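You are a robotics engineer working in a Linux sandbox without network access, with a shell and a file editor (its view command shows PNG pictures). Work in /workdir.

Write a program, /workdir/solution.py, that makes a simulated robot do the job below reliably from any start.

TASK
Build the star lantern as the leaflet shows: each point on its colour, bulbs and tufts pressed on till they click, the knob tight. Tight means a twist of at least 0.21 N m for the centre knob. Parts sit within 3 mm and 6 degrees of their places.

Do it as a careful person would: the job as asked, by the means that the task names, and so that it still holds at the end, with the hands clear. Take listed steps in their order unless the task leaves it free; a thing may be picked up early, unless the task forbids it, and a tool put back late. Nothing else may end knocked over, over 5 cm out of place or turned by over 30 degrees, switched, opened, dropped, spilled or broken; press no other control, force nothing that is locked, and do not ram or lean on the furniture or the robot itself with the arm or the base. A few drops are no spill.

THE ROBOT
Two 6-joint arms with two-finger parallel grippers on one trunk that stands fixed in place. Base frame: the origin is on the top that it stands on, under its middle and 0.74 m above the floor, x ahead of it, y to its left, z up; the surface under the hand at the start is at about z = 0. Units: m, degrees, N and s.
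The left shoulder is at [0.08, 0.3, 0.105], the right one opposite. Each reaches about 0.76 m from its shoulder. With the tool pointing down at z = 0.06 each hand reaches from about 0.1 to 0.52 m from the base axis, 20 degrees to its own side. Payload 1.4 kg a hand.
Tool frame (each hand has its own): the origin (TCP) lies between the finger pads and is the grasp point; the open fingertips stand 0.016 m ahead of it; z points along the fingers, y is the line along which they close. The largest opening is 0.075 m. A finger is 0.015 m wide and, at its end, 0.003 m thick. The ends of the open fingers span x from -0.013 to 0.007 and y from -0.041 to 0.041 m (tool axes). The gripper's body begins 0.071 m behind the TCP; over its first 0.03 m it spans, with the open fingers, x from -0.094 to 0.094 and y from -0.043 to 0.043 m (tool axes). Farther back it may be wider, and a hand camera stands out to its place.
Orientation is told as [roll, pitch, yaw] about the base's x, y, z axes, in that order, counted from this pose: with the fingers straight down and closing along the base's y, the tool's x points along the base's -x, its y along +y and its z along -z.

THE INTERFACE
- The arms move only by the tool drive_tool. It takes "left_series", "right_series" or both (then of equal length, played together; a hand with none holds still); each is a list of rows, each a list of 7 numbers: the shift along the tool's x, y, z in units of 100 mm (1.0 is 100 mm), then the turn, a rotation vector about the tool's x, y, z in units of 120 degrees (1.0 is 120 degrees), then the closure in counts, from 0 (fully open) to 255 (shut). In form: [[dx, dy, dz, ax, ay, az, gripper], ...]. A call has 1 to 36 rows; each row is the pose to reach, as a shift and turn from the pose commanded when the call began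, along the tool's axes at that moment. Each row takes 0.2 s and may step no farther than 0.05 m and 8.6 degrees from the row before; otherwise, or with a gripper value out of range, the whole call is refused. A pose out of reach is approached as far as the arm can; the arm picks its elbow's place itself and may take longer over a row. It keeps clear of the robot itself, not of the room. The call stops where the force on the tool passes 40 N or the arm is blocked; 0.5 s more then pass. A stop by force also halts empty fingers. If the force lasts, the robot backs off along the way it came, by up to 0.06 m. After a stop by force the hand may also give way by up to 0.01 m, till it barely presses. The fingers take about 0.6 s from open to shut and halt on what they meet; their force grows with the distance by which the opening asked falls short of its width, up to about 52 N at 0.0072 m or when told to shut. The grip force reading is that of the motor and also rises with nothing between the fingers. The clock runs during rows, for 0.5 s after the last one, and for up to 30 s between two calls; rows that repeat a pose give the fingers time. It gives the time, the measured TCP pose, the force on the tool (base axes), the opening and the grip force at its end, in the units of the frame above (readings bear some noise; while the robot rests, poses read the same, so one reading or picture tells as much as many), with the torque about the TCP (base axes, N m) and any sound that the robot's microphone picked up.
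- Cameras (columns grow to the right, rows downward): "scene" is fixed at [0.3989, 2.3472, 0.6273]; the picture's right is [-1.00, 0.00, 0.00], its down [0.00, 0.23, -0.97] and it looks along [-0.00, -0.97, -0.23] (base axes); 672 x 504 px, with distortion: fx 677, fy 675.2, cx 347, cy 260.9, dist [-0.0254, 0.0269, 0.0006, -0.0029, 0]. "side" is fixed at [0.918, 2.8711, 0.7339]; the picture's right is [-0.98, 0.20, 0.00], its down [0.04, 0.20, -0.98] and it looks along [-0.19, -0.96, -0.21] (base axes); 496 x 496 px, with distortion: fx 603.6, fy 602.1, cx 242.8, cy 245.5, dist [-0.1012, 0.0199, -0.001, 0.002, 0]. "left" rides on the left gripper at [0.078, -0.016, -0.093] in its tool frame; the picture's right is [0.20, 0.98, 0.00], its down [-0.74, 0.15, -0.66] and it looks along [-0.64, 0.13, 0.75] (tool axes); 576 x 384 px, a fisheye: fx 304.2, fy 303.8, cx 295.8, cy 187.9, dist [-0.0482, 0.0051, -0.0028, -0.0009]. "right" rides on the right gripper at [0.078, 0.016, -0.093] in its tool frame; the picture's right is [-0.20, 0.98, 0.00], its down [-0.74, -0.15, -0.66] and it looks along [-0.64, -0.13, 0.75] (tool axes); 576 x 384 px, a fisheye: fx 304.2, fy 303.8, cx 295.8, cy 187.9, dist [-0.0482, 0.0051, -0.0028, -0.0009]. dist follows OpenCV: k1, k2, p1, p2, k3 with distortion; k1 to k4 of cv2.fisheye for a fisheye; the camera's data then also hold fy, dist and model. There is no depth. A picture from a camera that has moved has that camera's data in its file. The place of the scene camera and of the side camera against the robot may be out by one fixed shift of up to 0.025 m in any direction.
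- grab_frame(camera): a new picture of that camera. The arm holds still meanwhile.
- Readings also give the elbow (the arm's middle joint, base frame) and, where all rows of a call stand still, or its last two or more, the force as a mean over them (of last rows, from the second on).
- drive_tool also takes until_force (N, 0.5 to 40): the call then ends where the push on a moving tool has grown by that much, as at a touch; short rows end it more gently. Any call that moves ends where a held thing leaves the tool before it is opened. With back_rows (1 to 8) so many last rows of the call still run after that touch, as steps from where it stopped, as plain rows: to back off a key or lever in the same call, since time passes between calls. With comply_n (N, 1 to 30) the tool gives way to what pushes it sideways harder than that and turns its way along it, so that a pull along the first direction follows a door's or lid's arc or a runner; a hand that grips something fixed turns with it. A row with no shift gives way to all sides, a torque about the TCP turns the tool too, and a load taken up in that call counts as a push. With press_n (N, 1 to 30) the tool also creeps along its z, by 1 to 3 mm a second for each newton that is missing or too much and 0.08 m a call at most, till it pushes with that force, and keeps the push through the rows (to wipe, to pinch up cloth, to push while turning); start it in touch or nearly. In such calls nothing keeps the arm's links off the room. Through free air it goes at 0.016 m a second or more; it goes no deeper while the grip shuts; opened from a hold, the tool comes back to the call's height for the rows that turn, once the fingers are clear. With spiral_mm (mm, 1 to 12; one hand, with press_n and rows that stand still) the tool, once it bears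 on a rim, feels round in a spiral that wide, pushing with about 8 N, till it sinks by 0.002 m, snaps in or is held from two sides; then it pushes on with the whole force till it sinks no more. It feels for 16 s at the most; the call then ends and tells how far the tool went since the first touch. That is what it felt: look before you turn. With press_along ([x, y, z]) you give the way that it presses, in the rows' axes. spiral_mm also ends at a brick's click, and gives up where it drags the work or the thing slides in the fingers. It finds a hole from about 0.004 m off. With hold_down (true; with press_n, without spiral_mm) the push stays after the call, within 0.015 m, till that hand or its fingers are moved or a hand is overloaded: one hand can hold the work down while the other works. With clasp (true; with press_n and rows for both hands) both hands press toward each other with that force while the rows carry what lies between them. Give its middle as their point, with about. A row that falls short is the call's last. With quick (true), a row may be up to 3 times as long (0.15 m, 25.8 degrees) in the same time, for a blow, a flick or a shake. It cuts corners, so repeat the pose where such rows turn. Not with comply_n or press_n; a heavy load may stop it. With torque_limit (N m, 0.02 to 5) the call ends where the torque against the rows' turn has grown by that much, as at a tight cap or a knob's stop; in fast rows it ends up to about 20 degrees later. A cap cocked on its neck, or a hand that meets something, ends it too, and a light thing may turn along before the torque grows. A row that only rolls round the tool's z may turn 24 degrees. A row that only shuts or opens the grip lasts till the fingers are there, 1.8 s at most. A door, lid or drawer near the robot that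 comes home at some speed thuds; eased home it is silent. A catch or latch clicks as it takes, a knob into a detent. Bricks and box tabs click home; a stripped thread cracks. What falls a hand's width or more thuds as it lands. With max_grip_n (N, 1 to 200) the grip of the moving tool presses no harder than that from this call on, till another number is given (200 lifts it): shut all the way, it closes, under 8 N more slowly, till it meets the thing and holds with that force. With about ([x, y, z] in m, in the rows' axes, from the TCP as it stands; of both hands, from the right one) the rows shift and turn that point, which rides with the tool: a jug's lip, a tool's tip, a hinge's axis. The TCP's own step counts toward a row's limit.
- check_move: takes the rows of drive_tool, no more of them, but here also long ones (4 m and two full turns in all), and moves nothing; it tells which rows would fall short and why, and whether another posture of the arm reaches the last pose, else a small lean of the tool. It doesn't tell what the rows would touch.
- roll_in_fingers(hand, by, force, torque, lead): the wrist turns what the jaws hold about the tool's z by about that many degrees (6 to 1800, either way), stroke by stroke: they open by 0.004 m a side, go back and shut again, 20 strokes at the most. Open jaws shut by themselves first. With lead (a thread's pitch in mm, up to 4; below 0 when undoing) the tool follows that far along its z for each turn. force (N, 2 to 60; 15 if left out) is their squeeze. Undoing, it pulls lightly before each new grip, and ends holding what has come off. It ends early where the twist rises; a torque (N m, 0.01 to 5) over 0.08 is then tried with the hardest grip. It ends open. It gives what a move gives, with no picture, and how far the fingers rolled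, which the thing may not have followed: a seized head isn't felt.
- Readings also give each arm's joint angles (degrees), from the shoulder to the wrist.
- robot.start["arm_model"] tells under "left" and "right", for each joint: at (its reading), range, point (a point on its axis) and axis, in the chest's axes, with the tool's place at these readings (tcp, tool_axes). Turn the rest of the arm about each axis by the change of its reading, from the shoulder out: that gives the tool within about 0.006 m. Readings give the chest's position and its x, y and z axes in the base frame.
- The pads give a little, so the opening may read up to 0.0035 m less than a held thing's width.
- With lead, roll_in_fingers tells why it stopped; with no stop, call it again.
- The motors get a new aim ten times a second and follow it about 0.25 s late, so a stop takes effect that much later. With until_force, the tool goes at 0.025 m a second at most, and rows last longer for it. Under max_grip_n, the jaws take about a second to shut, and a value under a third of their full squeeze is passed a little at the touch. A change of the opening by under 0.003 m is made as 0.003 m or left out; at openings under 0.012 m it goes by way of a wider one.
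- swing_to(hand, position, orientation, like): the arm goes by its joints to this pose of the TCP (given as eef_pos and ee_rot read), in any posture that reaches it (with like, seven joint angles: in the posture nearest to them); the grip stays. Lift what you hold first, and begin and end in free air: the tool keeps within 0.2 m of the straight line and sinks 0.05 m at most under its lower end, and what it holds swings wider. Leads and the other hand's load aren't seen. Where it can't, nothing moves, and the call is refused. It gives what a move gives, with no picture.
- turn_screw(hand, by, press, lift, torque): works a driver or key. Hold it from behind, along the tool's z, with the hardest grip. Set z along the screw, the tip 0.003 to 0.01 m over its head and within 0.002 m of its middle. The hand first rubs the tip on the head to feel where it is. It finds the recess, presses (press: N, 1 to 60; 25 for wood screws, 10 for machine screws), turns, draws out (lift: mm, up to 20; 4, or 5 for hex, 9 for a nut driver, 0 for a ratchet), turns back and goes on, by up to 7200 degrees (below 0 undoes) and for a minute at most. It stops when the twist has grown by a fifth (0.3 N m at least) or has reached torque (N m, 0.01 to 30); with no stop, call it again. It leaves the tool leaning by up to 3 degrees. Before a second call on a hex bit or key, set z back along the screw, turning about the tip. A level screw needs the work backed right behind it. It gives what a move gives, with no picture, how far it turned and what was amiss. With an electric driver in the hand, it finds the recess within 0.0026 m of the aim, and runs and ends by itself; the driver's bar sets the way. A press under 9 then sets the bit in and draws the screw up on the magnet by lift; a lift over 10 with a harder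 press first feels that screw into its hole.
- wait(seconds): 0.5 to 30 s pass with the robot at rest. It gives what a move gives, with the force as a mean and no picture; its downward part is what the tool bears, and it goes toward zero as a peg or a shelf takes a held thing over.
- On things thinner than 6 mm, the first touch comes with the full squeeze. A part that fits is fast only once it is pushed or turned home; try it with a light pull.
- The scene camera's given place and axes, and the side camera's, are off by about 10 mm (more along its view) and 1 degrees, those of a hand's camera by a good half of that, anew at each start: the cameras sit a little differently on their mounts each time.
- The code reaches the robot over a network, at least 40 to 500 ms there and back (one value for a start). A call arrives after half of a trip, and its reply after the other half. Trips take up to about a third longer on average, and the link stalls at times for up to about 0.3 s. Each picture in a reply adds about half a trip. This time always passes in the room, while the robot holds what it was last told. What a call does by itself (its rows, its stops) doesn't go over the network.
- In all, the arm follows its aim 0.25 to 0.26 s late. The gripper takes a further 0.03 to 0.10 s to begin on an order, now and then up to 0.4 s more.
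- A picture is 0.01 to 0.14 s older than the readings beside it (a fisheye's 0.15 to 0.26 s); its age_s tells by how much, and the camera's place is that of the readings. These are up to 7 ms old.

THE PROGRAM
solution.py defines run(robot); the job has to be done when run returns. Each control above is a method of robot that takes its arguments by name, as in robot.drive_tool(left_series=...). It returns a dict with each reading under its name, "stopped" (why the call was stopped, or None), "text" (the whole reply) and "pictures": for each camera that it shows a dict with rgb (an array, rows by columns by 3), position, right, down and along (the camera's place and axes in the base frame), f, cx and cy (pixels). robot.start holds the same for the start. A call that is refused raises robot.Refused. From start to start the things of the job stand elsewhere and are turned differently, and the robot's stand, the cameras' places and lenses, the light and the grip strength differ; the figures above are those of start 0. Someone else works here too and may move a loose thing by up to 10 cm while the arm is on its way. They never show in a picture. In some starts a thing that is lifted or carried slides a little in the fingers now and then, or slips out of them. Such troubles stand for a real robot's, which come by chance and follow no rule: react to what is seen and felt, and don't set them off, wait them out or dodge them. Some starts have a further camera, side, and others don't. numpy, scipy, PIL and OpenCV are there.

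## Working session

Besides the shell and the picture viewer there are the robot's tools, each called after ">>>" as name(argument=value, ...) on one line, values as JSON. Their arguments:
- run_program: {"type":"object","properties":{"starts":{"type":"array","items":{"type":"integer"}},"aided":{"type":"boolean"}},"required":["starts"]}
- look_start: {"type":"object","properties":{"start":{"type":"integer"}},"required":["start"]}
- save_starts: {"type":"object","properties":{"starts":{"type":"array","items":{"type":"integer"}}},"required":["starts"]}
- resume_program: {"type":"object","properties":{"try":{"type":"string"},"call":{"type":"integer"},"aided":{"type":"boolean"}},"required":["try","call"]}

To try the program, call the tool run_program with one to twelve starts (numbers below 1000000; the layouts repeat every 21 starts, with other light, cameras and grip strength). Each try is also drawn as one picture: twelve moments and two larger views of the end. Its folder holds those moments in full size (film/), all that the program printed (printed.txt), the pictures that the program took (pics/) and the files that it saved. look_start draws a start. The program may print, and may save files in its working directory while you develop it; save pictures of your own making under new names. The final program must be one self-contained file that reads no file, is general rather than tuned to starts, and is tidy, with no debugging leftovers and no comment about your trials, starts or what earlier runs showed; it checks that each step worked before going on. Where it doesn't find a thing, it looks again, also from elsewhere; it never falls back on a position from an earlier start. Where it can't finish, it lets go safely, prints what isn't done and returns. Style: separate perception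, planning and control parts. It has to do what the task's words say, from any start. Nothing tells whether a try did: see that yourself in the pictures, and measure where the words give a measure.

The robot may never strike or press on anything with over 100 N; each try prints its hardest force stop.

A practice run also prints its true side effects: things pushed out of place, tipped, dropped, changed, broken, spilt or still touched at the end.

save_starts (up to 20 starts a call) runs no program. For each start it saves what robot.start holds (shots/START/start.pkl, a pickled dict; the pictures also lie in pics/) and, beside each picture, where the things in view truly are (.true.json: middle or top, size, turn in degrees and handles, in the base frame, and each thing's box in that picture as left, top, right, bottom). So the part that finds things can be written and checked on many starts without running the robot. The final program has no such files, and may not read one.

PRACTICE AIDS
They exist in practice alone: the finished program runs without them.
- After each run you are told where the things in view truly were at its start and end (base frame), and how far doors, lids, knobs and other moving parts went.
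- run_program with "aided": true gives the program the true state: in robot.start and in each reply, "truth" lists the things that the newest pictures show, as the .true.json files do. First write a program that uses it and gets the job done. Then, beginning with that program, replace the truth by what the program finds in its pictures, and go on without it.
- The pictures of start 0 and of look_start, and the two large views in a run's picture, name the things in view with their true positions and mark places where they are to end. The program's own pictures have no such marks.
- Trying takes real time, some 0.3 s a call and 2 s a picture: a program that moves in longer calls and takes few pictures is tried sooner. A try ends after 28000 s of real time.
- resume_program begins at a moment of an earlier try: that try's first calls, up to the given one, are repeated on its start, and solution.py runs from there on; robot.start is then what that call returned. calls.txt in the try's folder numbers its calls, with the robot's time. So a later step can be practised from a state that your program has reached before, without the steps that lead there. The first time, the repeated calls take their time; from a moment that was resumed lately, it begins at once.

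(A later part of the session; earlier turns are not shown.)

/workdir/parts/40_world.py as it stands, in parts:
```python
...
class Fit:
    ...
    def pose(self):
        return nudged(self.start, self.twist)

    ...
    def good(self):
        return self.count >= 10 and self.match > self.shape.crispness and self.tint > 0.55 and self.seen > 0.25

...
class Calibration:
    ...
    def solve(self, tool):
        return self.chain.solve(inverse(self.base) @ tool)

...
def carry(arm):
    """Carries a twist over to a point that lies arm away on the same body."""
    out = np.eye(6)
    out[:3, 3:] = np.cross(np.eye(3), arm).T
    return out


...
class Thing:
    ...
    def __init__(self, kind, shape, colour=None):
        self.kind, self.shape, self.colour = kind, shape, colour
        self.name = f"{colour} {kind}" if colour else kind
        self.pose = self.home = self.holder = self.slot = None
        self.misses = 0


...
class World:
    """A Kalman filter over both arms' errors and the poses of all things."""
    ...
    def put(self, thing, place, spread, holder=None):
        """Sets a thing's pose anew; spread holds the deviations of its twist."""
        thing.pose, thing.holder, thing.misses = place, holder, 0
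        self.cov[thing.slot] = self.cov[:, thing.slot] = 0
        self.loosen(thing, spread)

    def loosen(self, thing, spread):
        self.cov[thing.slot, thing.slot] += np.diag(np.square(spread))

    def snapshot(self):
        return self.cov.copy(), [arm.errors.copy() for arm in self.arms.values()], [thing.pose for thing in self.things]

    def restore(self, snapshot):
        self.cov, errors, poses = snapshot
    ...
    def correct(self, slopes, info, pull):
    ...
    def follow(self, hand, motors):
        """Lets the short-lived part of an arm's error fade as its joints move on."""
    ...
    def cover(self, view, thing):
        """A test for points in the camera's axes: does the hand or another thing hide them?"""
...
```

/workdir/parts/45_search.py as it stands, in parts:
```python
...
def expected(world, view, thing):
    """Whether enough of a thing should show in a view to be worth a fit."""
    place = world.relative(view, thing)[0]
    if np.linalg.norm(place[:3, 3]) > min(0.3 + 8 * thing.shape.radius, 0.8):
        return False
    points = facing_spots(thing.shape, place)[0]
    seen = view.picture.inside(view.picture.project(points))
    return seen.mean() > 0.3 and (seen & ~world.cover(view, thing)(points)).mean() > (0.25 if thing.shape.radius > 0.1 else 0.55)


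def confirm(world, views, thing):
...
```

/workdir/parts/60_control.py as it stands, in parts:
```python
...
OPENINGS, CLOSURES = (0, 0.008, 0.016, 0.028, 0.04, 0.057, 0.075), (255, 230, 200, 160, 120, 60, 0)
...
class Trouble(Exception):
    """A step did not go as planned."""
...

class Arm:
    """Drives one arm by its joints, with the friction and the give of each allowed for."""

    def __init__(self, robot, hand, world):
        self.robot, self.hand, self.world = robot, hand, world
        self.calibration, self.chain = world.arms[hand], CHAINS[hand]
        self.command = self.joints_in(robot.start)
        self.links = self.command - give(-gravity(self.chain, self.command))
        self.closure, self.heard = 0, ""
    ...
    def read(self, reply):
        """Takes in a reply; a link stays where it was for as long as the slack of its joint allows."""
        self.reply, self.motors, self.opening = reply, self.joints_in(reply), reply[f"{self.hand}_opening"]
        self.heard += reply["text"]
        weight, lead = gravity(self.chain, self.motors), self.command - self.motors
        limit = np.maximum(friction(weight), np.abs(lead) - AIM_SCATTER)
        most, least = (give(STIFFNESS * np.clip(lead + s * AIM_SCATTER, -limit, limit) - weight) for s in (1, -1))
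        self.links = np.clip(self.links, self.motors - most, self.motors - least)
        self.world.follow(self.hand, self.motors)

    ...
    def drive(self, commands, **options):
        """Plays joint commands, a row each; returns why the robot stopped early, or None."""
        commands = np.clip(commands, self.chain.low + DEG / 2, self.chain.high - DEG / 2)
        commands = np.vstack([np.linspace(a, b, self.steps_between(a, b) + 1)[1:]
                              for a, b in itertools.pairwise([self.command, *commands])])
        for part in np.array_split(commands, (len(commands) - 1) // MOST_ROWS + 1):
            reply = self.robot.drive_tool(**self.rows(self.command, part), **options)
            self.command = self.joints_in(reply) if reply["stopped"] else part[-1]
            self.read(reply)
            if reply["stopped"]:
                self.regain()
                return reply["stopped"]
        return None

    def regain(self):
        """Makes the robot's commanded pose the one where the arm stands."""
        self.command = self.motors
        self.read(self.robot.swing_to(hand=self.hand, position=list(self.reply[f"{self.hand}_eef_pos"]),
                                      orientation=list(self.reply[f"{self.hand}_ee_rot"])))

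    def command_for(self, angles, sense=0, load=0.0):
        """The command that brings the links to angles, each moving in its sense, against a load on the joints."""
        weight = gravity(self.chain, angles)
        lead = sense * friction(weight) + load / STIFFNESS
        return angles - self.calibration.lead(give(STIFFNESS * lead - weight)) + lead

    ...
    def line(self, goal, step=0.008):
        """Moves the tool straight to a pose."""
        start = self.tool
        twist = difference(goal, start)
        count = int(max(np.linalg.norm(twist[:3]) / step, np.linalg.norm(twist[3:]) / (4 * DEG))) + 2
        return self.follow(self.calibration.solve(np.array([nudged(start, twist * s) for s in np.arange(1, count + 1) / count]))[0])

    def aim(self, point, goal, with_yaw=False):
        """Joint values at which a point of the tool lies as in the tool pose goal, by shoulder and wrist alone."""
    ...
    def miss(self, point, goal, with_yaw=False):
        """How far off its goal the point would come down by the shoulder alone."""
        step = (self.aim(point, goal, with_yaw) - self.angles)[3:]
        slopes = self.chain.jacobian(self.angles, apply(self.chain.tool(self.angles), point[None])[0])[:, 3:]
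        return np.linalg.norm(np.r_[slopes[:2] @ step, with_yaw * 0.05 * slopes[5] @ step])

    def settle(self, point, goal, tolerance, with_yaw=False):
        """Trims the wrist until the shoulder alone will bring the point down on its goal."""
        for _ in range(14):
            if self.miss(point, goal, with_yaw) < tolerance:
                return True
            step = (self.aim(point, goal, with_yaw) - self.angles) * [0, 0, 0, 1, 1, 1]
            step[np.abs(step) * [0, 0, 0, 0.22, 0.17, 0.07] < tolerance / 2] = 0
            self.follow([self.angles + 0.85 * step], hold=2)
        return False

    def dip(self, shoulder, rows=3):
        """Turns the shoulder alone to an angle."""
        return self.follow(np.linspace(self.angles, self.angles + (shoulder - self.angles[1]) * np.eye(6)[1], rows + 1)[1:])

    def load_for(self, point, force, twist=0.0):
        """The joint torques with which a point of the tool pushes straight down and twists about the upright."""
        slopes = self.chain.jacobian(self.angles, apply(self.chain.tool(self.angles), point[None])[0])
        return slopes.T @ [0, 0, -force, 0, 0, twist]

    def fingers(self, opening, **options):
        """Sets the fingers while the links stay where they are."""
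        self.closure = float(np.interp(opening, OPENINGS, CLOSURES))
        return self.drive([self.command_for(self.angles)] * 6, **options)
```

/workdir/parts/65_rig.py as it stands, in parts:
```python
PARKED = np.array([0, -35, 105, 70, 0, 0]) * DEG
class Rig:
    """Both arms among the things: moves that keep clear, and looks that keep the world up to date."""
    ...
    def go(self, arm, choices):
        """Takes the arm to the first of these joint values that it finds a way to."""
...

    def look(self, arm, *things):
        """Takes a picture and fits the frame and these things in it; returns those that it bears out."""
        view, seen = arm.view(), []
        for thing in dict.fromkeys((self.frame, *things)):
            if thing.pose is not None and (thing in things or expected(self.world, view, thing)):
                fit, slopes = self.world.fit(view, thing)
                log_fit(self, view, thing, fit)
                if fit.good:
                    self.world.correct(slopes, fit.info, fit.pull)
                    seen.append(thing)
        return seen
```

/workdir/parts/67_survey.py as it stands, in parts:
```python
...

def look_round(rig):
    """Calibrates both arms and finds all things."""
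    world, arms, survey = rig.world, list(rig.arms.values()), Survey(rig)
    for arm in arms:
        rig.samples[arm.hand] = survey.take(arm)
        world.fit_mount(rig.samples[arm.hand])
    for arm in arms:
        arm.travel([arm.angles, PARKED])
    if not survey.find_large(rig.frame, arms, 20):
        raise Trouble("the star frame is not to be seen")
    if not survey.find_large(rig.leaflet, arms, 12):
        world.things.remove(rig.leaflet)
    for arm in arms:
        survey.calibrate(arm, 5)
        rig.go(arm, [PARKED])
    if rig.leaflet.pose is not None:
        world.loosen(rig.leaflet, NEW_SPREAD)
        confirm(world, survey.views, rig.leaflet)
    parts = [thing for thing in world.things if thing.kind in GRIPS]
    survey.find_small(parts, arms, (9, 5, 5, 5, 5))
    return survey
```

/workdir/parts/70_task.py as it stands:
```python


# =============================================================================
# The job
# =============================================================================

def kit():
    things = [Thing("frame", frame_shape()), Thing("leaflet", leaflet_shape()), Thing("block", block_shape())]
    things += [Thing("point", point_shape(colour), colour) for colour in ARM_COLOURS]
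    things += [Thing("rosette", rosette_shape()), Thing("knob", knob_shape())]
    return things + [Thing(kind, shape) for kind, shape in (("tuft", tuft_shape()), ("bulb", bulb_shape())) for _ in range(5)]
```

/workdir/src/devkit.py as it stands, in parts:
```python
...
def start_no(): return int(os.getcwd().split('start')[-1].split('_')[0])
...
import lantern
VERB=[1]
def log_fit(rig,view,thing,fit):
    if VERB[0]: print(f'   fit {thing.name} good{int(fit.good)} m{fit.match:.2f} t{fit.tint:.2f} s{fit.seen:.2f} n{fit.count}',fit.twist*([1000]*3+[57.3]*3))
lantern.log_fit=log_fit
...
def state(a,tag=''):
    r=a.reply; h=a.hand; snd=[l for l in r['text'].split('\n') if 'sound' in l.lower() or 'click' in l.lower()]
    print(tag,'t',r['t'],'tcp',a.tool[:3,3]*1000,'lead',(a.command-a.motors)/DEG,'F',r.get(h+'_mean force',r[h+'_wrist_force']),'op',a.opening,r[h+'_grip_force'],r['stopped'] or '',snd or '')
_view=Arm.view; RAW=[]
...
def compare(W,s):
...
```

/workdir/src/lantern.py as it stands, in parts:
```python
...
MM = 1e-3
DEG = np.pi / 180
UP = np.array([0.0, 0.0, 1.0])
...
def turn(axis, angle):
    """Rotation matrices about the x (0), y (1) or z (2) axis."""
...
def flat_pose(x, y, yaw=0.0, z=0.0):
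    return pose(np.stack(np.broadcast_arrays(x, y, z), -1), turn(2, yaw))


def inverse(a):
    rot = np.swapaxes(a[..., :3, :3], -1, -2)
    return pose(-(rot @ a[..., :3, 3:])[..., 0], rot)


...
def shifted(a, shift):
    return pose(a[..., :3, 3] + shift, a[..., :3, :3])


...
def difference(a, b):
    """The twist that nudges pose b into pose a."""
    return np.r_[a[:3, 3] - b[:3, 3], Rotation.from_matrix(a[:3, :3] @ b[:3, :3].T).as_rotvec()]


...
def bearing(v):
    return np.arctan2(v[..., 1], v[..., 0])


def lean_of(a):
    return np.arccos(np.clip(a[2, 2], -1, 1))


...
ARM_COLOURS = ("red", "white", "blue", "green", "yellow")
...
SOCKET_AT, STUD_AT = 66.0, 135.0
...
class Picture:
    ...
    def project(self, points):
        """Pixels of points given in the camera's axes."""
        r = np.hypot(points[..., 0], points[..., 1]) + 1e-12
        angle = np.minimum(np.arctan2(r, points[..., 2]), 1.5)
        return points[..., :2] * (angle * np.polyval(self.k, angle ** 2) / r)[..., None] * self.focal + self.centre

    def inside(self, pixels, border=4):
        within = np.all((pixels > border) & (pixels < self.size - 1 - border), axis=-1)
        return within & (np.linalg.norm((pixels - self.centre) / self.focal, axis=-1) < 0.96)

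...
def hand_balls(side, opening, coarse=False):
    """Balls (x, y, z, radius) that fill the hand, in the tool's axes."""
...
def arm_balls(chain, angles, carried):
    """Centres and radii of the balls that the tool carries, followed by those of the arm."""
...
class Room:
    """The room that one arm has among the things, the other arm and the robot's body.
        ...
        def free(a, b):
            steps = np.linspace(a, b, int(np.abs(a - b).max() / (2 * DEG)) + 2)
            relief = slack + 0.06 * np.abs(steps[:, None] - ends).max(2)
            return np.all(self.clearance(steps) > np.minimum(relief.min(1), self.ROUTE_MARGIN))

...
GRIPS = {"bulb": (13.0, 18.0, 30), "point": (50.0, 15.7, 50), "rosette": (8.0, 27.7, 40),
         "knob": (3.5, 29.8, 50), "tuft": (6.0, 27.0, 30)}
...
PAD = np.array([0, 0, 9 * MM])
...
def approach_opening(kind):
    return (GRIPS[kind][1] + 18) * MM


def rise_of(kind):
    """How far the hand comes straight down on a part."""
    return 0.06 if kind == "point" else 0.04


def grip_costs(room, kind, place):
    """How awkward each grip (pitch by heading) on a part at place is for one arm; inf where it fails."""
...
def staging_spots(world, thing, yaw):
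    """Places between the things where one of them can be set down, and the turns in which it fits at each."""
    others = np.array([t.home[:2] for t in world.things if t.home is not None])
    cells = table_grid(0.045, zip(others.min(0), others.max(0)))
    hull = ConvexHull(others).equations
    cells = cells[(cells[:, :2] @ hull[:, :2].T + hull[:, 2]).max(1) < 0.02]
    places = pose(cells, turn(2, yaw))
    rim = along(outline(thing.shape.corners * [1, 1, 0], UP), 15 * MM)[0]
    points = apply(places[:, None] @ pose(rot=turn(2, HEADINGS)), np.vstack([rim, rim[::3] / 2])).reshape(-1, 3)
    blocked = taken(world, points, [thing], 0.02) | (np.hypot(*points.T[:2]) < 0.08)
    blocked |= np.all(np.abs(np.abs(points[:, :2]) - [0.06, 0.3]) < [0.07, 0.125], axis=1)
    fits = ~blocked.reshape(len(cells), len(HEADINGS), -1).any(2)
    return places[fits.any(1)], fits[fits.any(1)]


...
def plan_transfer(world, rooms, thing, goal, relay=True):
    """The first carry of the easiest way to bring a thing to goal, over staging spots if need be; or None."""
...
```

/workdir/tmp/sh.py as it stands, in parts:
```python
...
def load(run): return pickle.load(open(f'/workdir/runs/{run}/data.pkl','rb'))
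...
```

>>> run_program(starts=[0,1,5,2])

```text
start 0: the program ran to its end; ended at 207 s after 76 calls; force stops 0; side effects: none; picture: runs/015_start0/film.png
truly, at the start (base frame, m): star frame middle [0.471, 0.162, 0.039], turned -129.0 degrees; red star point middle [0.639, 0.358, 0.032], turned 45.0 degrees; yellow star point middle [0.35, -0.033, 0.032], turned -42.0 degrees; green star point middle [0.718, 0.282, 0.032], turned 49.0 degrees; blue star point middle [0.531, 0.47, 0.032], turned 47.0 degrees; white star point middle [0.303, -0.145, 0.032], turned -48.0 degrees; centre rosette middle [0.194, -0.241, 0.009], turned -152.0 degrees; lantern bulb middle [0.236, 0.254, 0.022], turned -132.0 degrees; lantern bulb middle [0.208, 0.222, 0.022], turned -132.0 degrees; lantern bulb middle [0.18, 0.191, 0.022], turned -132.0 degrees; lantern bulb middle [0.152, 0.16, 0.022], turned -132.0 degrees; lantern bulb middle [0.125, 0.128, 0.022], turned -132.0 degrees; tinsel tuft middle [0.264, 0.083, 0.014], turned -130.0 degrees; tinsel tuft middle [0.208, 0.046, 0.014], turned -111.0 degrees; tinsel tuft middle [0.239, -0.028, 0.014], turned -138.0 degrees; tinsel tuft middle [0.182, -0.13, 0.014], turned -134.0 degrees
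truly, at the end (base frame, m): star frame middle [0.471, 0.162, 0.039], turned -129.0 degrees; red star point middle [0.639, 0.358, 0.032], turned 45.0 degrees; yellow star point middle [0.35, -0.033, 0.032], turned -42.0 degrees; green star point middle [0.718, 0.282, 0.032], turned 49.0 degrees; blue star point middle [0.531, 0.47, 0.032], turned 47.0 degrees; white star point middle [0.303, -0.145, 0.032], turned -48.0 degrees; centre rosette middle [0.194, -0.241, 0.009], turned -152.0 degrees; lantern bulb middle [0.236, 0.254, 0.022], turned -132.0 degrees; lantern bulb middle [0.208, 0.222, 0.022], turned -132.0 degrees; lantern bulb middle [0.18, 0.191, 0.022], turned -132.0 degrees; lantern bulb middle [0.152, 0.16, 0.022], turned -132.0 degrees; lantern bulb middle [0.125, 0.128, 0.022], turned -132.0 degrees; tinsel tuft middle [0.264, 0.083, 0.014], turned -130.0 degrees; tinsel tuft middle [0.208, 0.046, 0.014], turned -111.0 degrees; tinsel tuft middle [0.239, -0.028, 0.014], turned -138.0 degrees; tinsel tuft middle [0.182, -0.13, 0.014], turned -134.0 degrees
pics 36 cpu 32.533612761
leaflet [ 0.2  -0.02] -1, red po 1.8, white  2.2, blue p 1.3, green  7.9, yellow 2.4, rosett 1.9, knob 999.0, tuft 2.6, tuft 1.4, tuft 75.9, tuft 2.6, tuft 1.4, bulb 1.3, bulb 1.7, bulb 0.9, bulb 1.2, bulb 0.5

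start 1: the program ran to its end; ended at 110 s after 45 calls; force stops 0; side effects: none; picture: runs/015_start1/film.png
truly, at the start (base frame, m): star frame middle [0.51, -0.065, 0.039], turned -179.0 degrees; red star point middle [0.786, -0.045, 0.032], turned 0.0 degrees; yellow star point middle [0.284, -0.149, 0.032], turned -86.0 degrees; green star point middle [0.765, -0.179, 0.032], turned 1.0 degrees; blue star point middle [0.741, 0.077, 0.032], turned 0.0 degrees; white star point middle [0.179, -0.225, 0.032], turned -96.0 degrees; centre rosette middle [0.066, -0.129, 0.009], turned 170.0 degrees; lantern bulb middle [0.313, 0.097, 0.022], turned 158.0 degrees; lantern bulb middle [0.274, 0.113, 0.022], turned 158.0 degrees; lantern bulb middle [0.236, 0.129, 0.022], turned 158.0 degrees; lantern bulb middle [0.197, 0.145, 0.022], turned 158.0 degrees; tinsel tuft middle [0.298, 0.024, 0.014], turned -151.0 degrees; tinsel tuft middle [0.234, 0.016, 0.014], turned -176.0 degrees; tinsel tuft middle [0.153, 0.041, 0.014], turned 168.0 degrees; tinsel tuft middle [0.154, -0.052, 0.014], turned 166.0 degrees; centre knob middle [0.09, 0.152, 0.011], turned 149.0 degrees
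truly, at the end (base frame, m): star frame middle [0.51, -0.065, 0.039], turned -179.0 degrees; red star point middle [0.786, -0.045, 0.032], turned 0.0 degrees; yellow star point middle [0.284, -0.149, 0.032], turned -86.0 degrees; green star point middle [0.765, -0.179, 0.032], turned 1.0 degrees; blue star point middle [0.741, 0.077, 0.032], turned 0.0 degrees; white star point middle [0.179, -0.225, 0.032], turned -96.0 degrees; centre rosette middle [0.066, -0.129, 0.009], turned 170.0 degrees; lantern bulb middle [0.313, 0.097, 0.022], turned 158.0 degrees; lantern bulb middle [0.274, 0.113, 0.022], turned 158.0 degrees; lantern bulb middle [0.236, 0.129, 0.022], turned 158.0 degrees; lantern bulb middle [0.197, 0.145, 0.022], turned 158.0 degrees; lantern bulb middle [0.158, 0.161, 0.022], turned 158.0 degrees; tinsel tuft middle [0.298, 0.024, 0.014], turned -151.0 degrees; tinsel tuft middle [0.234, 0.016, 0.014], turned -176.0 degrees; tinsel tuft middle [0.153, 0.041, 0.014], turned 168.0 degrees; tinsel tuft middle [0.154, -0.052, 0.014], turned 166.0 degrees
pics 21 cpu 17.877905235
leaflet [ 0.2  -0.03] 2, red po 1.6, white  0.9, blue p 1.1, green  0.9, yellow 1.2, rosett 0.9, knob 0.5, tuft 0.6, tuft 1.5, tuft 1.1, tuft 113.3, tuft 0.8, bulb 2.6, bulb 2.3, bulb 1.0, bulb 43.2, bulb 1.1

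start 5: the program ran to its end; ended at 148 s after 55 calls; force stops 0; side effects: none; picture: runs/015_start5/film.png
truly, at the start (base frame, m): star frame middle [0.36, 0.282, 0.039], turned -91.0 degrees; red star point middle [0.341, 0.603, 0.032], turned 78.0 degrees; yellow star point middle [0.466, 0.063, 0.032], turned -3.0 degrees; green star point middle [0.456, 0.603, 0.032], turned 98.0 degrees; blue star point middle [0.195, 0.527, 0.032], turned 103.0 degrees; white star point middle [0.518, -0.057, 0.032], turned 2.0 degrees; centre rosette middle [0.397, -0.169, 0.009], turned -98.0 degrees; lantern bulb middle [0.157, 0.079, 0.022], turned -109.0 degrees; lantern bulb middle [0.143, 0.04, 0.022], turned -109.0 degrees; lantern bulb middle [0.129, 0.0, 0.022], turned -109.0 degrees; lantern bulb middle [0.115, -0.04, 0.022], turned -109.0 degrees; tinsel tuft middle [0.264, 0.081, 0.014], turned -95.0 degrees; tinsel tuft middle [0.358, 0.092, 0.014], turned -112.0 degrees; tinsel tuft middle [0.387, -0.046, 0.014], turned -99.0 degrees; tinsel tuft middle [0.269, 0.033, 0.014], turned -87.0 degrees; tinsel tuft middle [0.216, -0.012, 0.014], turned -124.0 degrees
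truly, at the end (base frame, m): star frame middle [0.36, 0.282, 0.039], turned -91.0 degrees; red star point middle [0.341, 0.603, 0.032], turned 78.0 degrees; yellow star point middle [0.466, 0.063, 0.032], turned -3.0 degrees; green star point middle [0.456, 0.603, 0.032], turned 98.0 degrees; blue star point middle [0.195, 0.527, 0.032], turned 103.0 degrees; white star point middle [0.518, -0.057, 0.032], turned 2.0 degrees; centre rosette middle [0.397, -0.169, 0.009], turned -98.0 degrees; lantern bulb middle [0.157, 0.079, 0.022], turned -109.0 degrees; lantern bulb middle [0.143, 0.04, 0.022], turned -109.0 degrees; lantern bulb middle [0.129, 0.0, 0.022], turned -109.0 degrees; lantern bulb middle [0.115, -0.04, 0.022], turned -109.0 degrees; lantern bulb middle [0.102, -0.079, 0.022], turned -109.0 degrees; tinsel tuft middle [0.264, 0.081, 0.014], turned -95.0 degrees; tinsel tuft middle [0.358, 0.092, 0.014], turned -112.0 degrees; tinsel tuft middle [0.387, -0.046, 0.014], turned -99.0 degrees; tinsel tuft middle [0.269, 0.033, 0.014], turned -87.0 degrees
/workdir/src/lantern.py:936: RuntimeWarning: Mean of empty slice.
  return seen.mean() > 0.3 and (seen & ~world.cover(view, thing)(points)).mean() > (0.25 if thing.shape.radius > 0.1 else 0.55)
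  ret = ret.dtype.type(ret / rcount)
pics 26 cpu 25.235310033
leaflet [0.2  0.08] 8, red po 3.0, white  3.4, blue p 2.7, green  3.9, yellow 3.4, rosett 4.4, knob 999.0, tuft 2.2, tuft 2.6, tuft 1.8, tuft 2.5, tuft 4.2, bulb 3.0, bulb 1.6, bulb 2.9, bulb 43.2, bulb 2.8

start 2: the program ran to its end; ended at 213 s after 77 calls; force stops 0; side effects: none; picture: runs/015_start2/film.png
truly, at the start (base frame, m): star frame middle [0.475, 0.17, 0.039], turned -130.0 degrees; red star point middle [0.644, 0.362, 0.032], turned 40.0 degrees; yellow star point middle [0.36, -0.051, 0.032], turned -39.0 degrees; green star point middle [0.744, 0.295, 0.032], turned 54.0 degrees; blue star point middle [0.546, 0.474, 0.032], turned 44.0 degrees; white star point middle [0.299, -0.149, 0.032], turned -41.0 degrees; centre rosette middle [0.217, -0.249, 0.009], turned -120.0 degrees; lantern bulb middle [0.211, 0.133, 0.022], turned -159.0 degrees; lantern bulb middle [0.172, 0.118, 0.022], turned -159.0 degrees; lantern bulb middle [0.133, 0.103, 0.022], turned -159.0 degrees; lantern bulb middle [0.094, 0.087, 0.022], turned -159.0 degrees; lantern bulb middle [0.055, 0.072, 0.022], turned -159.0 degrees; tinsel tuft middle [0.272, 0.061, 0.014], turned -153.0 degrees; tinsel tuft middle [0.245, 0.004, 0.014], turned -136.0 degrees; tinsel tuft middle [0.193, -0.019, 0.014], turned -122.0 degrees; tinsel tuft middle [0.233, -0.064, 0.014], turned -99.0 degrees
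truly, at the end (base frame, m): star frame middle [0.475, 0.17, 0.039], turned -130.0 degrees; red star point middle [0.644, 0.362, 0.032], turned 40.0 degrees; yellow star point middle [0.36, -0.051, 0.032], turned -39.0 degrees; green star point middle [0.744, 0.295, 0.032], turned 54.0 degrees; blue star point middle [0.546, 0.474, 0.032], turned 44.0 degrees; white star point middle [0.299, -0.149, 0.032], turned -41.0 degrees; centre rosette middle [0.217, -0.249, 0.009], turned -120.0 degrees; lantern bulb middle [0.211, 0.133, 0.022], turned -159.0 degrees; lantern bulb middle [0.172, 0.118, 0.022], turned -159.0 degrees; lantern bulb middle [0.133, 0.103, 0.022], turned -159.0 degrees; lantern bulb middle [0.094, 0.087, 0.022], turned -159.0 degrees; lantern bulb middle [0.055, 0.072, 0.022], turned -159.0 degrees; tinsel tuft middle [0.272, 0.061, 0.014], turned -153.0 degrees; tinsel tuft middle [0.245, 0.004, 0.014], turned -136.0 degrees; tinsel tuft middle [0.193, -0.019, 0.014], turned -122.0 degrees; tinsel tuft middle [0.233, -0.064, 0.014], turned -99.0 degrees
pics 36 cpu 36.014246428
leaflet [0.21 0.  ] -4, red po 1.1, white  3.3, blue p 1.3, green  1.1, yellow 2.4, rosett 4.2, knob 999.0, tuft 2.0, tuft 2.3, tuft 1.0, tuft 1.8, tuft 67.9, bulb 1.0, bulb 0.5, bulb 1.1, bulb 1.0, bulb 1.7
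```

```bash
cd /workdir
python - <<'E'
p='/workdir/parts/45_search.py'; s=open(p).read()
s=s.replace('''    seen = view.picture.inside(view.picture.project(points))
    return seen.mean() > 0.3 and (seen & ~world.cover(view, thing)(points)).mean() > (0.25 if thing.shape.radius > 0.1 else 0.55)''','''    seen = view.picture.inside(view.picture.project(points))
    if seen.sum() <= 0.3 * len(points):
        return False
    return (seen & ~world.cover(view, thing)(points)).mean() > (0.25 if thing.shape.radius > 0.1 else 0.55)''')
open(p,'w').write(s)
p='/workdir/parts/40_world.py'; s=open(p).read()
s=s.replace("self.count >= 10 and self.match > self.shape.crispness and self.tint > 0.55 and self.seen > 0.25","self.count >= max(10, 300 * self.shape.radius) and self.match > self.shape.crispness and self.tint > 0.55")
s=s.replace('''    def loosen(self, thing, spread):
        self.cov[thing.slot, thing.slot] += np.diag(np.square(spread))
''','''    def loosen(self, thing, spread):
        """Allows for a thing having moved, together with those that are mounted on it."""
        slopes = np.zeros((len(self.cov), 6))
        for part in [thing] + thing.mounted:
            slopes[part.slot] = carry(part.pose[:3, 3] - thing.pose[:3, 3]) * spread
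        self.cov += slopes @ slopes.T
''')
s=s.replace("        self.misses = 0\n","        self.mounted = []\n").replace("thing.pose, thing.holder, thing.misses = place, holder, 0","thing.pose, thing.holder = place, holder")
open(p,'w').write(s)
p='/workdir/parts/60_control.py'; s=open(p).read()
s=s.replace('''            self.follow([self.angles + 0.85 * step], hold=2)
''','''            before = self.angles
            self.follow([self.angles + 0.85 * step], hold=2)
            log("trim", step[3:] / DEG, (self.angles - before) / DEG, level=2)
''')
s=s.replace('''            if reply["stopped"]:
                self.regain()''','''            if reply["stopped"]:
                log("STOP", reply["stopped"])
                self.regain()''')
s=s.replace('''    def fingers(self, opening, **options):''','''    def push(self, point, goal, force):
        """Brings a point of the tool down to where the tool pose goal has it, and pushes there."""
        return self.drive([self.command_for(self.aim(point, goal), 0, self.load_for(point, force))] * 5)

    def rest(self):
        return self.drive([self.command_for(self.angles)] * 3)

    def fingers(self, opening, **options):''')
open(p,'w').write(s)
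p='/workdir/parts/65_rig.py'; s=open(p).read()
a=s.index("    def look(")
s=s[:a]+'''    def look(self, arm, *things):
        """Takes a picture and fits these things and the lantern in it; returns those that it bears out."""
        view, seen = arm.view(), []
        points = [part for part in self.frame.mounted if part.kind == "point"]
        for thing in dict.fromkeys((self.frame, *points, *things)):
            if thing in things or expected(self.world, view, thing):
                fit, slopes = self.world.fit(view, thing)
                log_fit(self, view, thing, fit)
                if fit.good:
                    self.world.correct(slopes, fit.info, fit.pull)
                    seen.append(thing)
        return seen

    def park(self, arm):
        if np.abs(arm.angles - PARKED).max() > 8 * DEG:
            self.go(arm, [PARKED])

    def rooms_for(self, thing):
        """Each arm's room for handling a thing while the other arm is parked."""
        rooms = {}
        for hand, arm in self.arms.items():
            other = self.other(arm).chain
            balls = arm_balls(other, PARKED, hand_balls(other.side, 0, coarse=True))
            rooms[hand] = Room(self.world, hand, approach_opening(thing.kind), balls, None, [thing])
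        return rooms
'''
open(p,'w').write(s)
p='/workdir/parts/67_survey.py'; s=open(p).read()
s=s.replace('''    return survey
''','''    place_block(rig)
    for thing in world.things:
        thing.home = None if thing.pose is None else thing.pose[:3, 3]
''')
s=s.replace('''def look_round(rig):''','''def place_block(rig):
    """The block lies under the row of bulbs."""
    row = np.array([t.pose[:2, 3] for t in rig.world.things if t.kind == "bulb" and t.pose is not None])
    if len(row) > 1:
        direction = np.linalg.svd(row - row.mean(0))[2][0]
        rig.world.put(rig.block, flat_pose(*row.mean(0), bearing(direction)), np.zeros(6))


def look_round(rig):''')
open(p,'w').write(s)
E
cat > parts/68_skills.py <<'E'


# =============================================================================
# Handling the parts
# =============================================================================

NUDGE = np.array([1, 1, 0, 0, 0, 0.5 * DEG / MM]) * MM
HELD_SPREAD = np.array([1.0 * MM, 0.3 * MM, 0.6 * MM, 0.4 * DEG, 1.0 * DEG, 1.5 * DEG])
SET_SPREAD = np.array([2 * MM, 2 * MM, 0.5 * MM, 0.3 * DEG, 0.3 * DEG, 2 * DEG])


class Hands:
    """Picks parts up, sets them down and mounts them."""

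    def __init__(self, rig):
        self.rig, self.world, self.frame = rig, rig.world, rig.frame

    def line_up(self, arm, point, goal, tolerance, things, with_yaw=False):
        """Looks and trims until a picture shows that a point of the tool will come down as in the pose goal()."""
        for _ in range(4):
            self.rig.look(arm, *things)
            log("miss", arm.miss(point(), goal(), with_yaw) * 1000)
            if arm.miss(point(), goal(), with_yaw) < tolerance:
                return
            arm.settle(point(), goal(), 0.7 * tolerance, with_yaw)

    def pick(self, arm, thing, grip):
        fingertips, width, squeeze = GRIPS[thing.kind]

        def over(height):
            return shifted(thing.pose @ grip, UP * height)

        clear = thing.shape.height - fingertips * MM + 0.008
        arm.closure = closure_for(approach_opening(thing.kind))
        self.rig.go(arm, [arm.calibration.solve(over(clear + h))[0] for h in (0.03, 0.015)])
        self.world.loosen(thing, 4 * NUDGE)
        if thing not in self.rig.look(arm, thing):
            raise Trouble(f"the {thing.name} is not where it was")
        arm.line(over(clear))
        self.rig.look(arm, thing)
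        arm.line(over(0.005))
        self.line_up(arm, lambda: PAD, lambda: over(0), 0.0012, [thing])
        arm.dip(arm.aim(PAD, over(0))[1])
        self.rig.look(arm, thing)
        held = inverse(arm.tool) @ thing.pose
        log("grip off", difference(arm.tool, over(0)) * ([1000] * 3 + [1 / DEG] * 3))
        arm.fingers(0, max_grip_n=squeeze)
        log("opening", arm.opening, arm.reply[arm.hand + "_grip_force"])
        if not -0.005 < arm.opening - width * MM < 0.003:
            raise Trouble(f"the fingers did not close on the {thing.name}")
        held[1, 3] = 0
        self.world.put(thing, held, HELD_SPREAD * [1, 1, 1, 1, 1, 1 + 3 * (thing.kind == "point")], arm.hand)
        arm.line(shifted(arm.tool, UP * rise_of(thing.kind)))
        self.rig.look(arm, thing)
        log("held", difference(thing.pose, inverse(grip)) * ([1000] * 3 + [1 / DEG] * 3))

    def release(self, arm, thing):
        self.world.put(thing, arm.tool @ thing.pose, SET_SPREAD)
        arm.fingers((GRIPS[thing.kind][1] + 14) * MM)
        arm.line(shifted(arm.tool, UP * 0.045))
        return thing in self.rig.look(arm, thing)

    def set_down(self, arm, thing, place):
        def over(height):
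            return shifted(place @ inverse(thing.pose), UP * height)

        self.rig.go(arm, [arm.calibration.solve(over(rise_of(thing.kind)))[0]])
        arm.line(over(0.006))
        self.rig.look(arm, thing)
        arm.dip(arm.aim(thing.pose[:3, 3], over(-0.004))[1])
        log("set down", (arm.tool @ thing.pose)[2, 3] * 1000, lean_of(arm.tool @ thing.pose) / DEG)
        arm.rest()
        self.release(arm, thing)

    def offer(self, arm, thing, seat, stages):
        """Brings a held part down to just above its seat; stages holds (height, tolerance) from the top."""
        def over(height):
            return shifted(self.frame.pose @ seat @ inverse(thing.pose), UP * height)

        self.rig.go(arm, [arm.calibration.solve(over(stages[0][0] + h))[0] for h in (0.03, 0.015)])
        self.world.loosen(self.frame, NUDGE / 2)
        self.rig.look(arm, self.frame, thing)
        for height, tolerance in stages:
            arm.line(over(height + 0.005))
            self.line_up(arm, lambda: thing.pose[:3, 3], lambda: over(height - 0.001), tolerance, [self.frame, thing], not thing.shape.round)
        arm.dip(arm.aim(thing.pose[:3, 3], over(height - 0.003))[1])
        return over(0)

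    def off_seat(self, arm, thing, seat):
        place = arm.tool @ thing.pose if thing.holder else thing.pose
        return difference(inverse(self.frame.pose @ seat) @ place, pose())

    def mount(self, arm, thing, seat):
        stages = {"bulb": [(0.010, 0.0006)], "tuft": [(0.0105, 0.0006)], "point": [(0.050, 0.0015), (0.007, 0.001)],
                  "rosette": [(0.024, 0.0006)], "knob": [(0.007, 0.0006)]}[thing.kind]
        goal, tip = self.offer(arm, thing, seat, stages), thing.pose[:3, 3]
        show = [1000] * 3 + [1 / DEG] * 3
        log("offered", self.off_seat(arm, thing, seat) * show)
        arm.heard = ""
        arm.follow(np.linspace(arm.angles, arm.aim(tip, goal), 4)[1:])
        arm.push(tip, goal, 5)
        log("5 N", self.off_seat(arm, thing, seat) * show, sounds(arm.heard))
        if thing.kind in ("bulb", "tuft"):
            for force in (12, 18, 24, 30, 35):
                arm.push(tip, goal, force)
                if "snap" in arm.heard:
                    break
            log("pressed", force, self.off_seat(arm, thing, seat) * show, sounds(arm.heard))
        arm.rest()
        self.world.loosen(self.frame, NUDGE)
        self.rig.look(arm, self.frame, thing)
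        log("rest", self.off_seat(arm, thing, seat) * show)
        if thing.kind != "knob":
            seen = self.release(arm, thing)
            log("released", seen, self.off_seat(arm, thing, seat) * show, sounds(arm.heard))
            self.frame.mounted.append(thing)


def sounds(text):
    return [line[7:] for line in text.splitlines() if line.startswith("heard: ")]
E
python - <<'E'
p='/workdir/parts/60_control.py'; s=open(p).read()
s=s.replace("        self.closure = float(np.interp(opening, OPENINGS, CLOSURES))\n","        self.closure = closure_for(opening)\n")
s=s.replace('''class Arm:''','''def closure_for(opening):
    return float(np.interp(opening, OPENINGS, CLOSURES))


class Arm:''')
s=s.replace('self.heard += reply["text"]','self.heard += reply["text"] + "\\n"')
open(p,'w').write(s)
E
cat >> parts/70_task.py <<'E'


def around(angle, radius, height):
    """A place on the frame, facing outward."""
    return pose(rot=turn(2, angle * DEG)) @ pose(np.array([radius, 0, height]) * MM)


SEATS = {"bulb": [around(72 * k, SOCKET_AT, 14) for k in range(5)],
         "tuft": [around(72 * k + 36, STUD_AT, 11.5) for k in range(5)],
         "rosette": [around(0, 0, 53.8)], "knob": [around(0, 0, 70.8)],
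         **{f"{colour} point": [around(72 * k, SOCKET_AT, 6)] for k, colour in enumerate(ARM_COLOURS)}}
ORDER = ["bulb"] * 5 + [f"{c} point" for c in ("yellow", "red", "white", "blue", "green")] + ["rosette", "knob"] + ["tuft"] * 5


class Builder:
    def __init__(self, rig):
        self.rig, self.world, self.frame, self.hands = rig, rig.world, rig.frame, Hands(rig)
        self.free = {name: list(seats) for name, seats in SEATS.items()}

    def choose(self, name):
        """The loose part of this name that is the easiest to mount next, and its seat."""
        parts = [t for t in self.world.things if t.name == name and t not in self.frame.mounted and t.pose is not None]
        if len(parts) == 1:
            return parts[0], 0
        def costs(thing, place):
            return np.array([grip_costs(room, thing.kind, place).min(1) for room in self.rig.rooms_for(thing).values()])
        sources = np.array([costs(part, part.pose) for part in parts])
        targets = np.array([costs(parts[0], self.frame.pose @ seat) for seat in self.free[name]])
        table = (sources[:, None] + targets).min((2, 3)).clip(None, 50)
        order = min(itertools.permutations(range(len(targets)), len(parts)), key=lambda o: (table[range(len(o)), o] ** 2).sum())
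        first = table[range(len(order)), order].argmin()
        return parts[first], order[first]

    def fit_one(self, name):
        thing, index = self.choose(name)
        for _ in range(4):
            transfer = plan_transfer(self.world, self.rig.rooms_for(thing), thing, self.frame.pose @ self.free[name][index])
            if transfer is None:
                raise Trouble(f"the {name} is out of reach")
            arm = self.rig.arms[transfer.hand]
            log("==", name, arm.hand, "final", transfer.final, "cost", round(transfer.cost, 1), "pitch", round(180 - lean_of(transfer.grip) / DEG), transfer.target[:2, 3])
            self.rig.park(self.rig.other(arm))
            seat = inverse(self.frame.pose) @ transfer.target
            self.hands.pick(arm, thing, transfer.grip)
            if transfer.final:
                self.hands.mount(arm, thing, seat)
                self.free[name].pop(index)
                return
            self.hands.set_down(arm, thing, transfer.target)
E
python - <<'E'
p='/workdir/src/devkit.py'; s=open(p).read()
s=s.replace("if VERB[0]: print(f'   fit","if VERB[0]>=2 or not fit.good: print(f'   fit #{view.no}").replace("VERB=[1]","VERB=[2]")
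s+='''
def log(*a,level=1):
    if level<=VERB[0]: print(' '*2*level+' '.join(f'{x:.2f}' if isinstance(x,float) and abs(x)>.1 else f'{x:.4f}' if isinstance(x,float) else str(x) for x in a))
lantern.log=log
class Counting:
    def __init__(s,robot,n=0): s._r=robot; s.n=n; s.start=robot.start; s.Refused=robot.Refused
    def __getattr__(s,k):
        f=getattr(s._r,k)
        def g(**kw): s.n+=1; return f(**kw)
        return g
def checkpoint(B,step):
    rig=B.rig; rb=rig.robot; rig.robot=None
    for a in rig.arms.values(): a.robot=None
    pickle.dump((B,step,rb.n),open(f'ck{rb.n}.pkl','wb')); rig.robot=rb
    for a in rig.arms.values(): a.robot=rb
    print(f'checkpoint call {rb.n} step {step} pics {len(RAW)} cpu {time.process_time():.0f}')
def restore(robot,path):
    B,step,n=pickle.load(open(path,'rb')); rb=Counting(robot,n); B.rig.robot=rb
    for a in B.rig.arms.values(): a.robot=rb
    return B,step
def begin(robot):
    if robot.start['t']>0: return restore(robot,open('/workdir/tmp/resume.txt').read().strip())
    rig=Rig(Counting(robot),World(kit())); look_round(rig); compare(rig.world,start_no()); return Builder(rig),0
def dump():
    pickle.dump([(h,dict(d,rgb=cv2.imencode('.png',np.asarray(d['rgb']))[1]),m,l,o) for h,d,m,l,o in RAW],open('raw.pkl','wb'))
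'''
open(p,'w').write(s)
E
cat > solution.py <<'E'
import sys; sys.path[:0]=['/workdir/src']
from devkit import *
def run(robot):
    B,step=begin(robot)
    try:
        for k in range(step,12):
            checkpoint(B,k); B.fit_one(ORDER[k])
        checkpoint(B,12)
    finally: print('\n'*3+'.'*1500)
E
python build.py
```

```text
(no output)
```

>>> run_program(starts=[0])

```text
start 0: the program crashed; ended at 697 s after 420 calls; force stops 0; side effects: none; picture: runs/016_start0/film.png
truly, at the start (base frame, m): star frame middle [0.471, 0.162, 0.039], turned -129.0 degrees; red star point middle [0.639, 0.358, 0.032], turned 45.0 degrees; yellow star point middle [0.35, -0.033, 0.032], turned -42.0 degrees; green star point middle [0.718, 0.282, 0.032], turned 49.0 degrees; blue star point middle [0.531, 0.47, 0.032], turned 47.0 degrees; white star point middle [0.303, -0.145, 0.032], turned -48.0 degrees; centre rosette middle [0.194, -0.241, 0.009], turned -152.0 degrees; lantern bulb middle [0.236, 0.254, 0.022], turned -132.0 degrees; lantern bulb middle [0.208, 0.222, 0.022], turned -132.0 degrees; lantern bulb middle [0.18, 0.191, 0.022], turned -132.0 degrees; lantern bulb middle [0.152, 0.16, 0.022], turned -132.0 degrees; lantern bulb middle [0.125, 0.128, 0.022], turned -132.0 degrees; tinsel tuft middle [0.264, 0.083, 0.014], turned -130.0 degrees; tinsel tuft middle [0.208, 0.046, 0.014], turned -111.0 degrees; tinsel tuft middle [0.239, -0.028, 0.014], turned -138.0 degrees; tinsel tuft middle [0.182, -0.13, 0.014], turned -134.0 degrees
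truly, at the end (base frame, m): star frame middle [0.471, 0.162, 0.039], turned -129.0 degrees; red star point middle [0.532, 0.112, 0.038], turned -40.0 degrees; yellow star point middle [0.434, 0.087, 0.038], turned -112.0 degrees; green star point middle [0.718, 0.282, 0.032], turned 49.0 degrees; blue star point middle [0.531, 0.47, 0.032], turned 47.0 degrees; white star point middle [0.537, 0.212, 0.038], turned 33.0 degrees; centre rosette middle [0.194, -0.241, 0.009], turned -152.0 degrees; lantern bulb middle [0.449, 0.23, 0.03], turned -147.0 degrees; lantern bulb middle [0.4, 0.17, 0.03], turned -150.0 degrees; tinsel tuft middle [0.264, 0.083, 0.014], turned -130.0 degrees; tinsel tuft middle [0.208, 0.046, 0.014], turned -111.0 degrees; tinsel tuft middle [0.239, -0.028, 0.014], turned -138.0 degrees; tinsel tuft middle [0.182, -0.13, 0.014], turned -134.0 degrees; tinsel tuft middle [0.151, -0.003, 0.014], turned -150.0 degrees; centre knob middle [0.095, -0.023, 0.011], turned -100.0 degrees; bulb block middle [0.182, 0.19, 0.008], turned -132.0 degrees
3  0.46  0.63 -0.21] []
checkpoint call 418 step 8 pics 138 cpu 57
  == blue point left final True cost 1.20 pitch 25 [0.45 0.24]
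   fit #138 white point good1 m0.94 t1.00 s0.67 n146 [-0.27  0.1  -0.79 -0.54 -0.24  0.33]
   fit #138 blue point good0 m0.56 t0.96 s0.85 n202 [-7.6  -1.76 -0.5   0.49 -0.11 -0.03]



............................................................................................................................................................................................................................................................................................................................................................................................................................................................................................................................................................................................................................................................................................................................................................................................................................................................................................................................................................................................................................................................................................................................................................................................................................................................................................................................................................................................................................................................................................................................................................
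Traceback (most recent call last):
  File "solution.py", line 7, in run
    checkpoint(B,k); B.fit_one(ORDER[k])
                     ~~~~~~~~~^^^^^^^^^^
  File "/workdir/src/lantern.py", line 1769, in fit_one
    self.hands.pick(arm, thing, transfer.grip)
    ~~~~~~~~~~~~~~~^^^^^^^^^^^^^^^^^^^^^^^^^^^
  File "/workdir/src/lantern.py", line 1632, in pick
    raise Trouble(f"the {thing.name} is not where it was")
lantern.Trouble: the blue point is not where it was
```

```bash
cd /workdir && wc -l src/lantern.py parts/* | tail -20; grep -v "fit #.*good1\|trim" runs/016_start0/printed.txt | cut -c1-150 | tail -n +2 | grep -v "^\.\.\.\|^$" | awk '/miss/{printf "%s ",$2; next}{print}' | tail -92 | head -80; grep trim runs/016_start0/printed.txt | sed -n 1,24p; grep -c trim runs/016_start0/printed.txt
```

```text
  1774 src/lantern.py
   143 parts/10_geometry.py
   242 parts/20_shapes.py
   107 parts/30_vision.py
   359 parts/40_world.py
   123 parts/45_search.py
   133 parts/50_room.py
    40 parts/52_views.py
   107 parts/55_grips.py
   175 parts/60_control.py
    62 parts/65_rig.py
   103 parts/67_survey.py
   120 parts/68_skills.py
    60 parts/70_task.py
  3548 total
  released True [-0.96 -0.55 -0.14  0.13  1.44  0.05] ['snap']
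checkpoint call 119 step 1 pics 54 cpu 37
  == bulb left final True cost 1.80 pitch 10 [0.45 0.24]
3.61 0.32   grip off [ 0.2   0.27 -0.21  0.69  1.01  0.01]
  opening 0.0169 31.00
  held [-0.08  0.02 -0.16  0.68 -1.02 -0.07]
   fit #61 bulb good0 m0.47 t0.91 s0.85 n36 [-0.02 -2.31  9.25 -0.86 -2.48 -1.54]
1.80    fit #62 bulb good0 m0.49 t0.87 s0.92 n35 [ 0.07 -1.86  7.74 -0.55 -1.19 -0.7 ]
0.0483   offered [-0.32 -0.24  6.62 -0.15  1.06 -0.03]
  5 N [-0.07 -0.01  1.03 -0.17  1.55 -0.02] []
  pressed 18 [-0.53  0.34 -0.19 -0.1   1.7  -0.02] ['snap']
  rest [-0.37  0.37 -0.31 -0.21  1.64  0.39]
  released True [-1.   -0.07 -0.31 -0.21  1.65  0.43] ['snap']
checkpoint call 148 step 2 pics 65 cpu 40
  == bulb left final True cost 1.80 pitch 10 [0.4  0.18]
2.24 0.39   grip off [-0.07  0.05 -0.12  0.73  0.83 -0.  ]
  opening 0.0170 31.20
  held [-0.3   0.04 -0.01  0.74 -0.83 -0.35]
2.16    fit #73 bulb good0 m0.51 t0.81 s0.85 n35 [ 0.02 -1.44  7.05 -0.03 -1.15 -0.81]
0.26   offered [-0.2   0.04  5.78 -0.17  0.98  0.02]
  5 N [ 0.05  0.57  0.9  -0.02  1.56  0.09] []
  pressed 30 [ 0.57  0.67  0.16 -0.    1.56  0.03] ['snap']
  rest [ 0.09  0.4  -0.71 -0.11  1.6   0.3 ]
  released True [-0.67 -0.02 -0.72 -0.11  1.6   0.33] ['snap']
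checkpoint call 185 step 3 pics 76 cpu 43
  == bulb left final True cost 1.90 pitch 15 [0.52 0.21]
3.33 0.31   grip off [-0.26 -0.12  0.22  0.87  0.55  0.59]
  opening 0.0170 30.20
  held [-0.85 -0.03  0.33  0.63 -0.92  0.46]
   fit #83 bulb good0 m0.41 t0.87 s0.85 n34 [ 0.42 -1.85  6.75 -1.7  -2.88 -4.91]
1.24    fit #84 bulb good0 m0.49 t0.87 s0.79 n35 [ 0.35 -2.93 13.23 -0.17 -2.14 -4.19]
0.21   offered [ 0.29  0.27  5.36  0.57  0.97 -0.07]
  5 N [ 0.67  0.16  0.52  0.78  1.33 -0.06] []
  pressed 24 [ 1.36 -0.3   0.95  0.75  1.23 -0.07] ['snap']
  rest [ 0.51  0.22 -0.51  0.65  1.45  0.4 ]
  released True [-0.16  0.17 -0.51  0.66  1.46  0.43] ['snap']
checkpoint call 216 step 4 pics 87 cpu 46
  == bulb left final True cost 2.10 pitch 20 [0.52 0.13]
2.67 0.16   grip off [ 0.2  -0.1  -0.58  0.28  1.21 -0.3 ]
  opening 0.0170 31.30
  held [-0.49  0.01 -0.45  0.71 -0.9  -0.59]
2.59 1.29 0.82 0.51   offered [-0.29  0.18  4.47 -0.99  0.73 -0.05]
  5 N [ 0.34  0.41  0.9  -1.08  0.87 -0.07] []
  pressed 24 [ 0.82  0.86  4.3  -0.87  0.61 -0.17] ['snap']
  rest [ 0.28  0.12 -0.06 -1.23  0.91  0.07]
  released True [-0.65 -0.53 -0.09 -1.23  0.92  0.03] ['snap']
checkpoint call 289 step 5 pics 100 cpu 49
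  == yellow point left final True cost 0.80 pitch 20 [0.44 0.11]
0.83   grip off [0.17 0.71 1.32 0.05 0.49 0.14]
  opening 0.0146 51.90
  held [-0.29 -0.17  1.12  0.38 -0.96  0.83]
2.86 0.47 3.71 0.45   offered [ 0.03 -0.86  2.78 -0.94 -0.24  0.23]
  5 N [-0.06 -0.92  1.36 -1.1  -0.21  0.18] []
  rest [ 0.39 -0.75  1.56 -1.05 -0.28  0.16]
  released True [ 0.43 -0.29  1.28 -0.95 -0.11  0.32] []
checkpoint call 319 step 6 pics 112 cpu 51
  == red point left final True cost 2.60 pitch 40 [0.52 0.13]
0.48   grip off [-0.12  0.14 -1.61 -0.07  0.72 -0.09]
  opening 0.0146 51.90
  held [-1.79 -0.   -1.    0.43 -0.56  0.65]
   fit #117 frame good0 m0.89 t0.00 s0.00 n45 [-0.08  0.17  0.45 -0.01 -0.1   0.03]
3.64 1.01 2.81 1.35 0.54   offered [-1.1   0.23  1.91 -0.29  0.81  0.04]
  5 N [-0.55 -0.12  0.93 -0.45  0.78 -0.1 ] []
  rest [-0.19  0.12  1.25 -0.45  0.67 -0.09]
  released True [ 0.85  0.16  1.22 -0.41  0.48 -0.39] []
checkpoint call 380 step 7 pics 125 cpu 54
  == white point left final True cost 0.80 pitch 25 [0.52 0.21]
1.90 0.45   grip off [ 0.06  0.01 -0.61  0.28  0.68 -0.03]
  opening 0.0146 52.10
  held [-0.48  0.18 -0.33 -0.65 -0.13 -1.94]
   fit #131 frame good0 m0.89 t0.50 s0.04 n54 [-0.67 -0.66 -0.72  0.05  0.11 -0.07]
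2.83 0.85 3.54 0.68   offered [ 0.34  0.23  0.06  0.58  0.73 -0.08]
  5 N [ 0.05  0.68 -0.33  0.65  0.82 -0.08] []
  rest [ 0.51  0.32 -0.05  0.59  0.73 -0.03]
  released True [ 0.25  0.21 -0.03  0.46  0.63 -0.21] []
checkpoint call 418 step 8 pics 138 cpu 57
  == blue point left final True cost 1.20 pitch 25 [0.45 0.24]
   fit #138 blue point good0 m0.56 t0.96 s0.85 n202 [-7.6  -1.76 -0.5   0.49 -0.11 -0.03]
Traceback (most recent call last):
104
```

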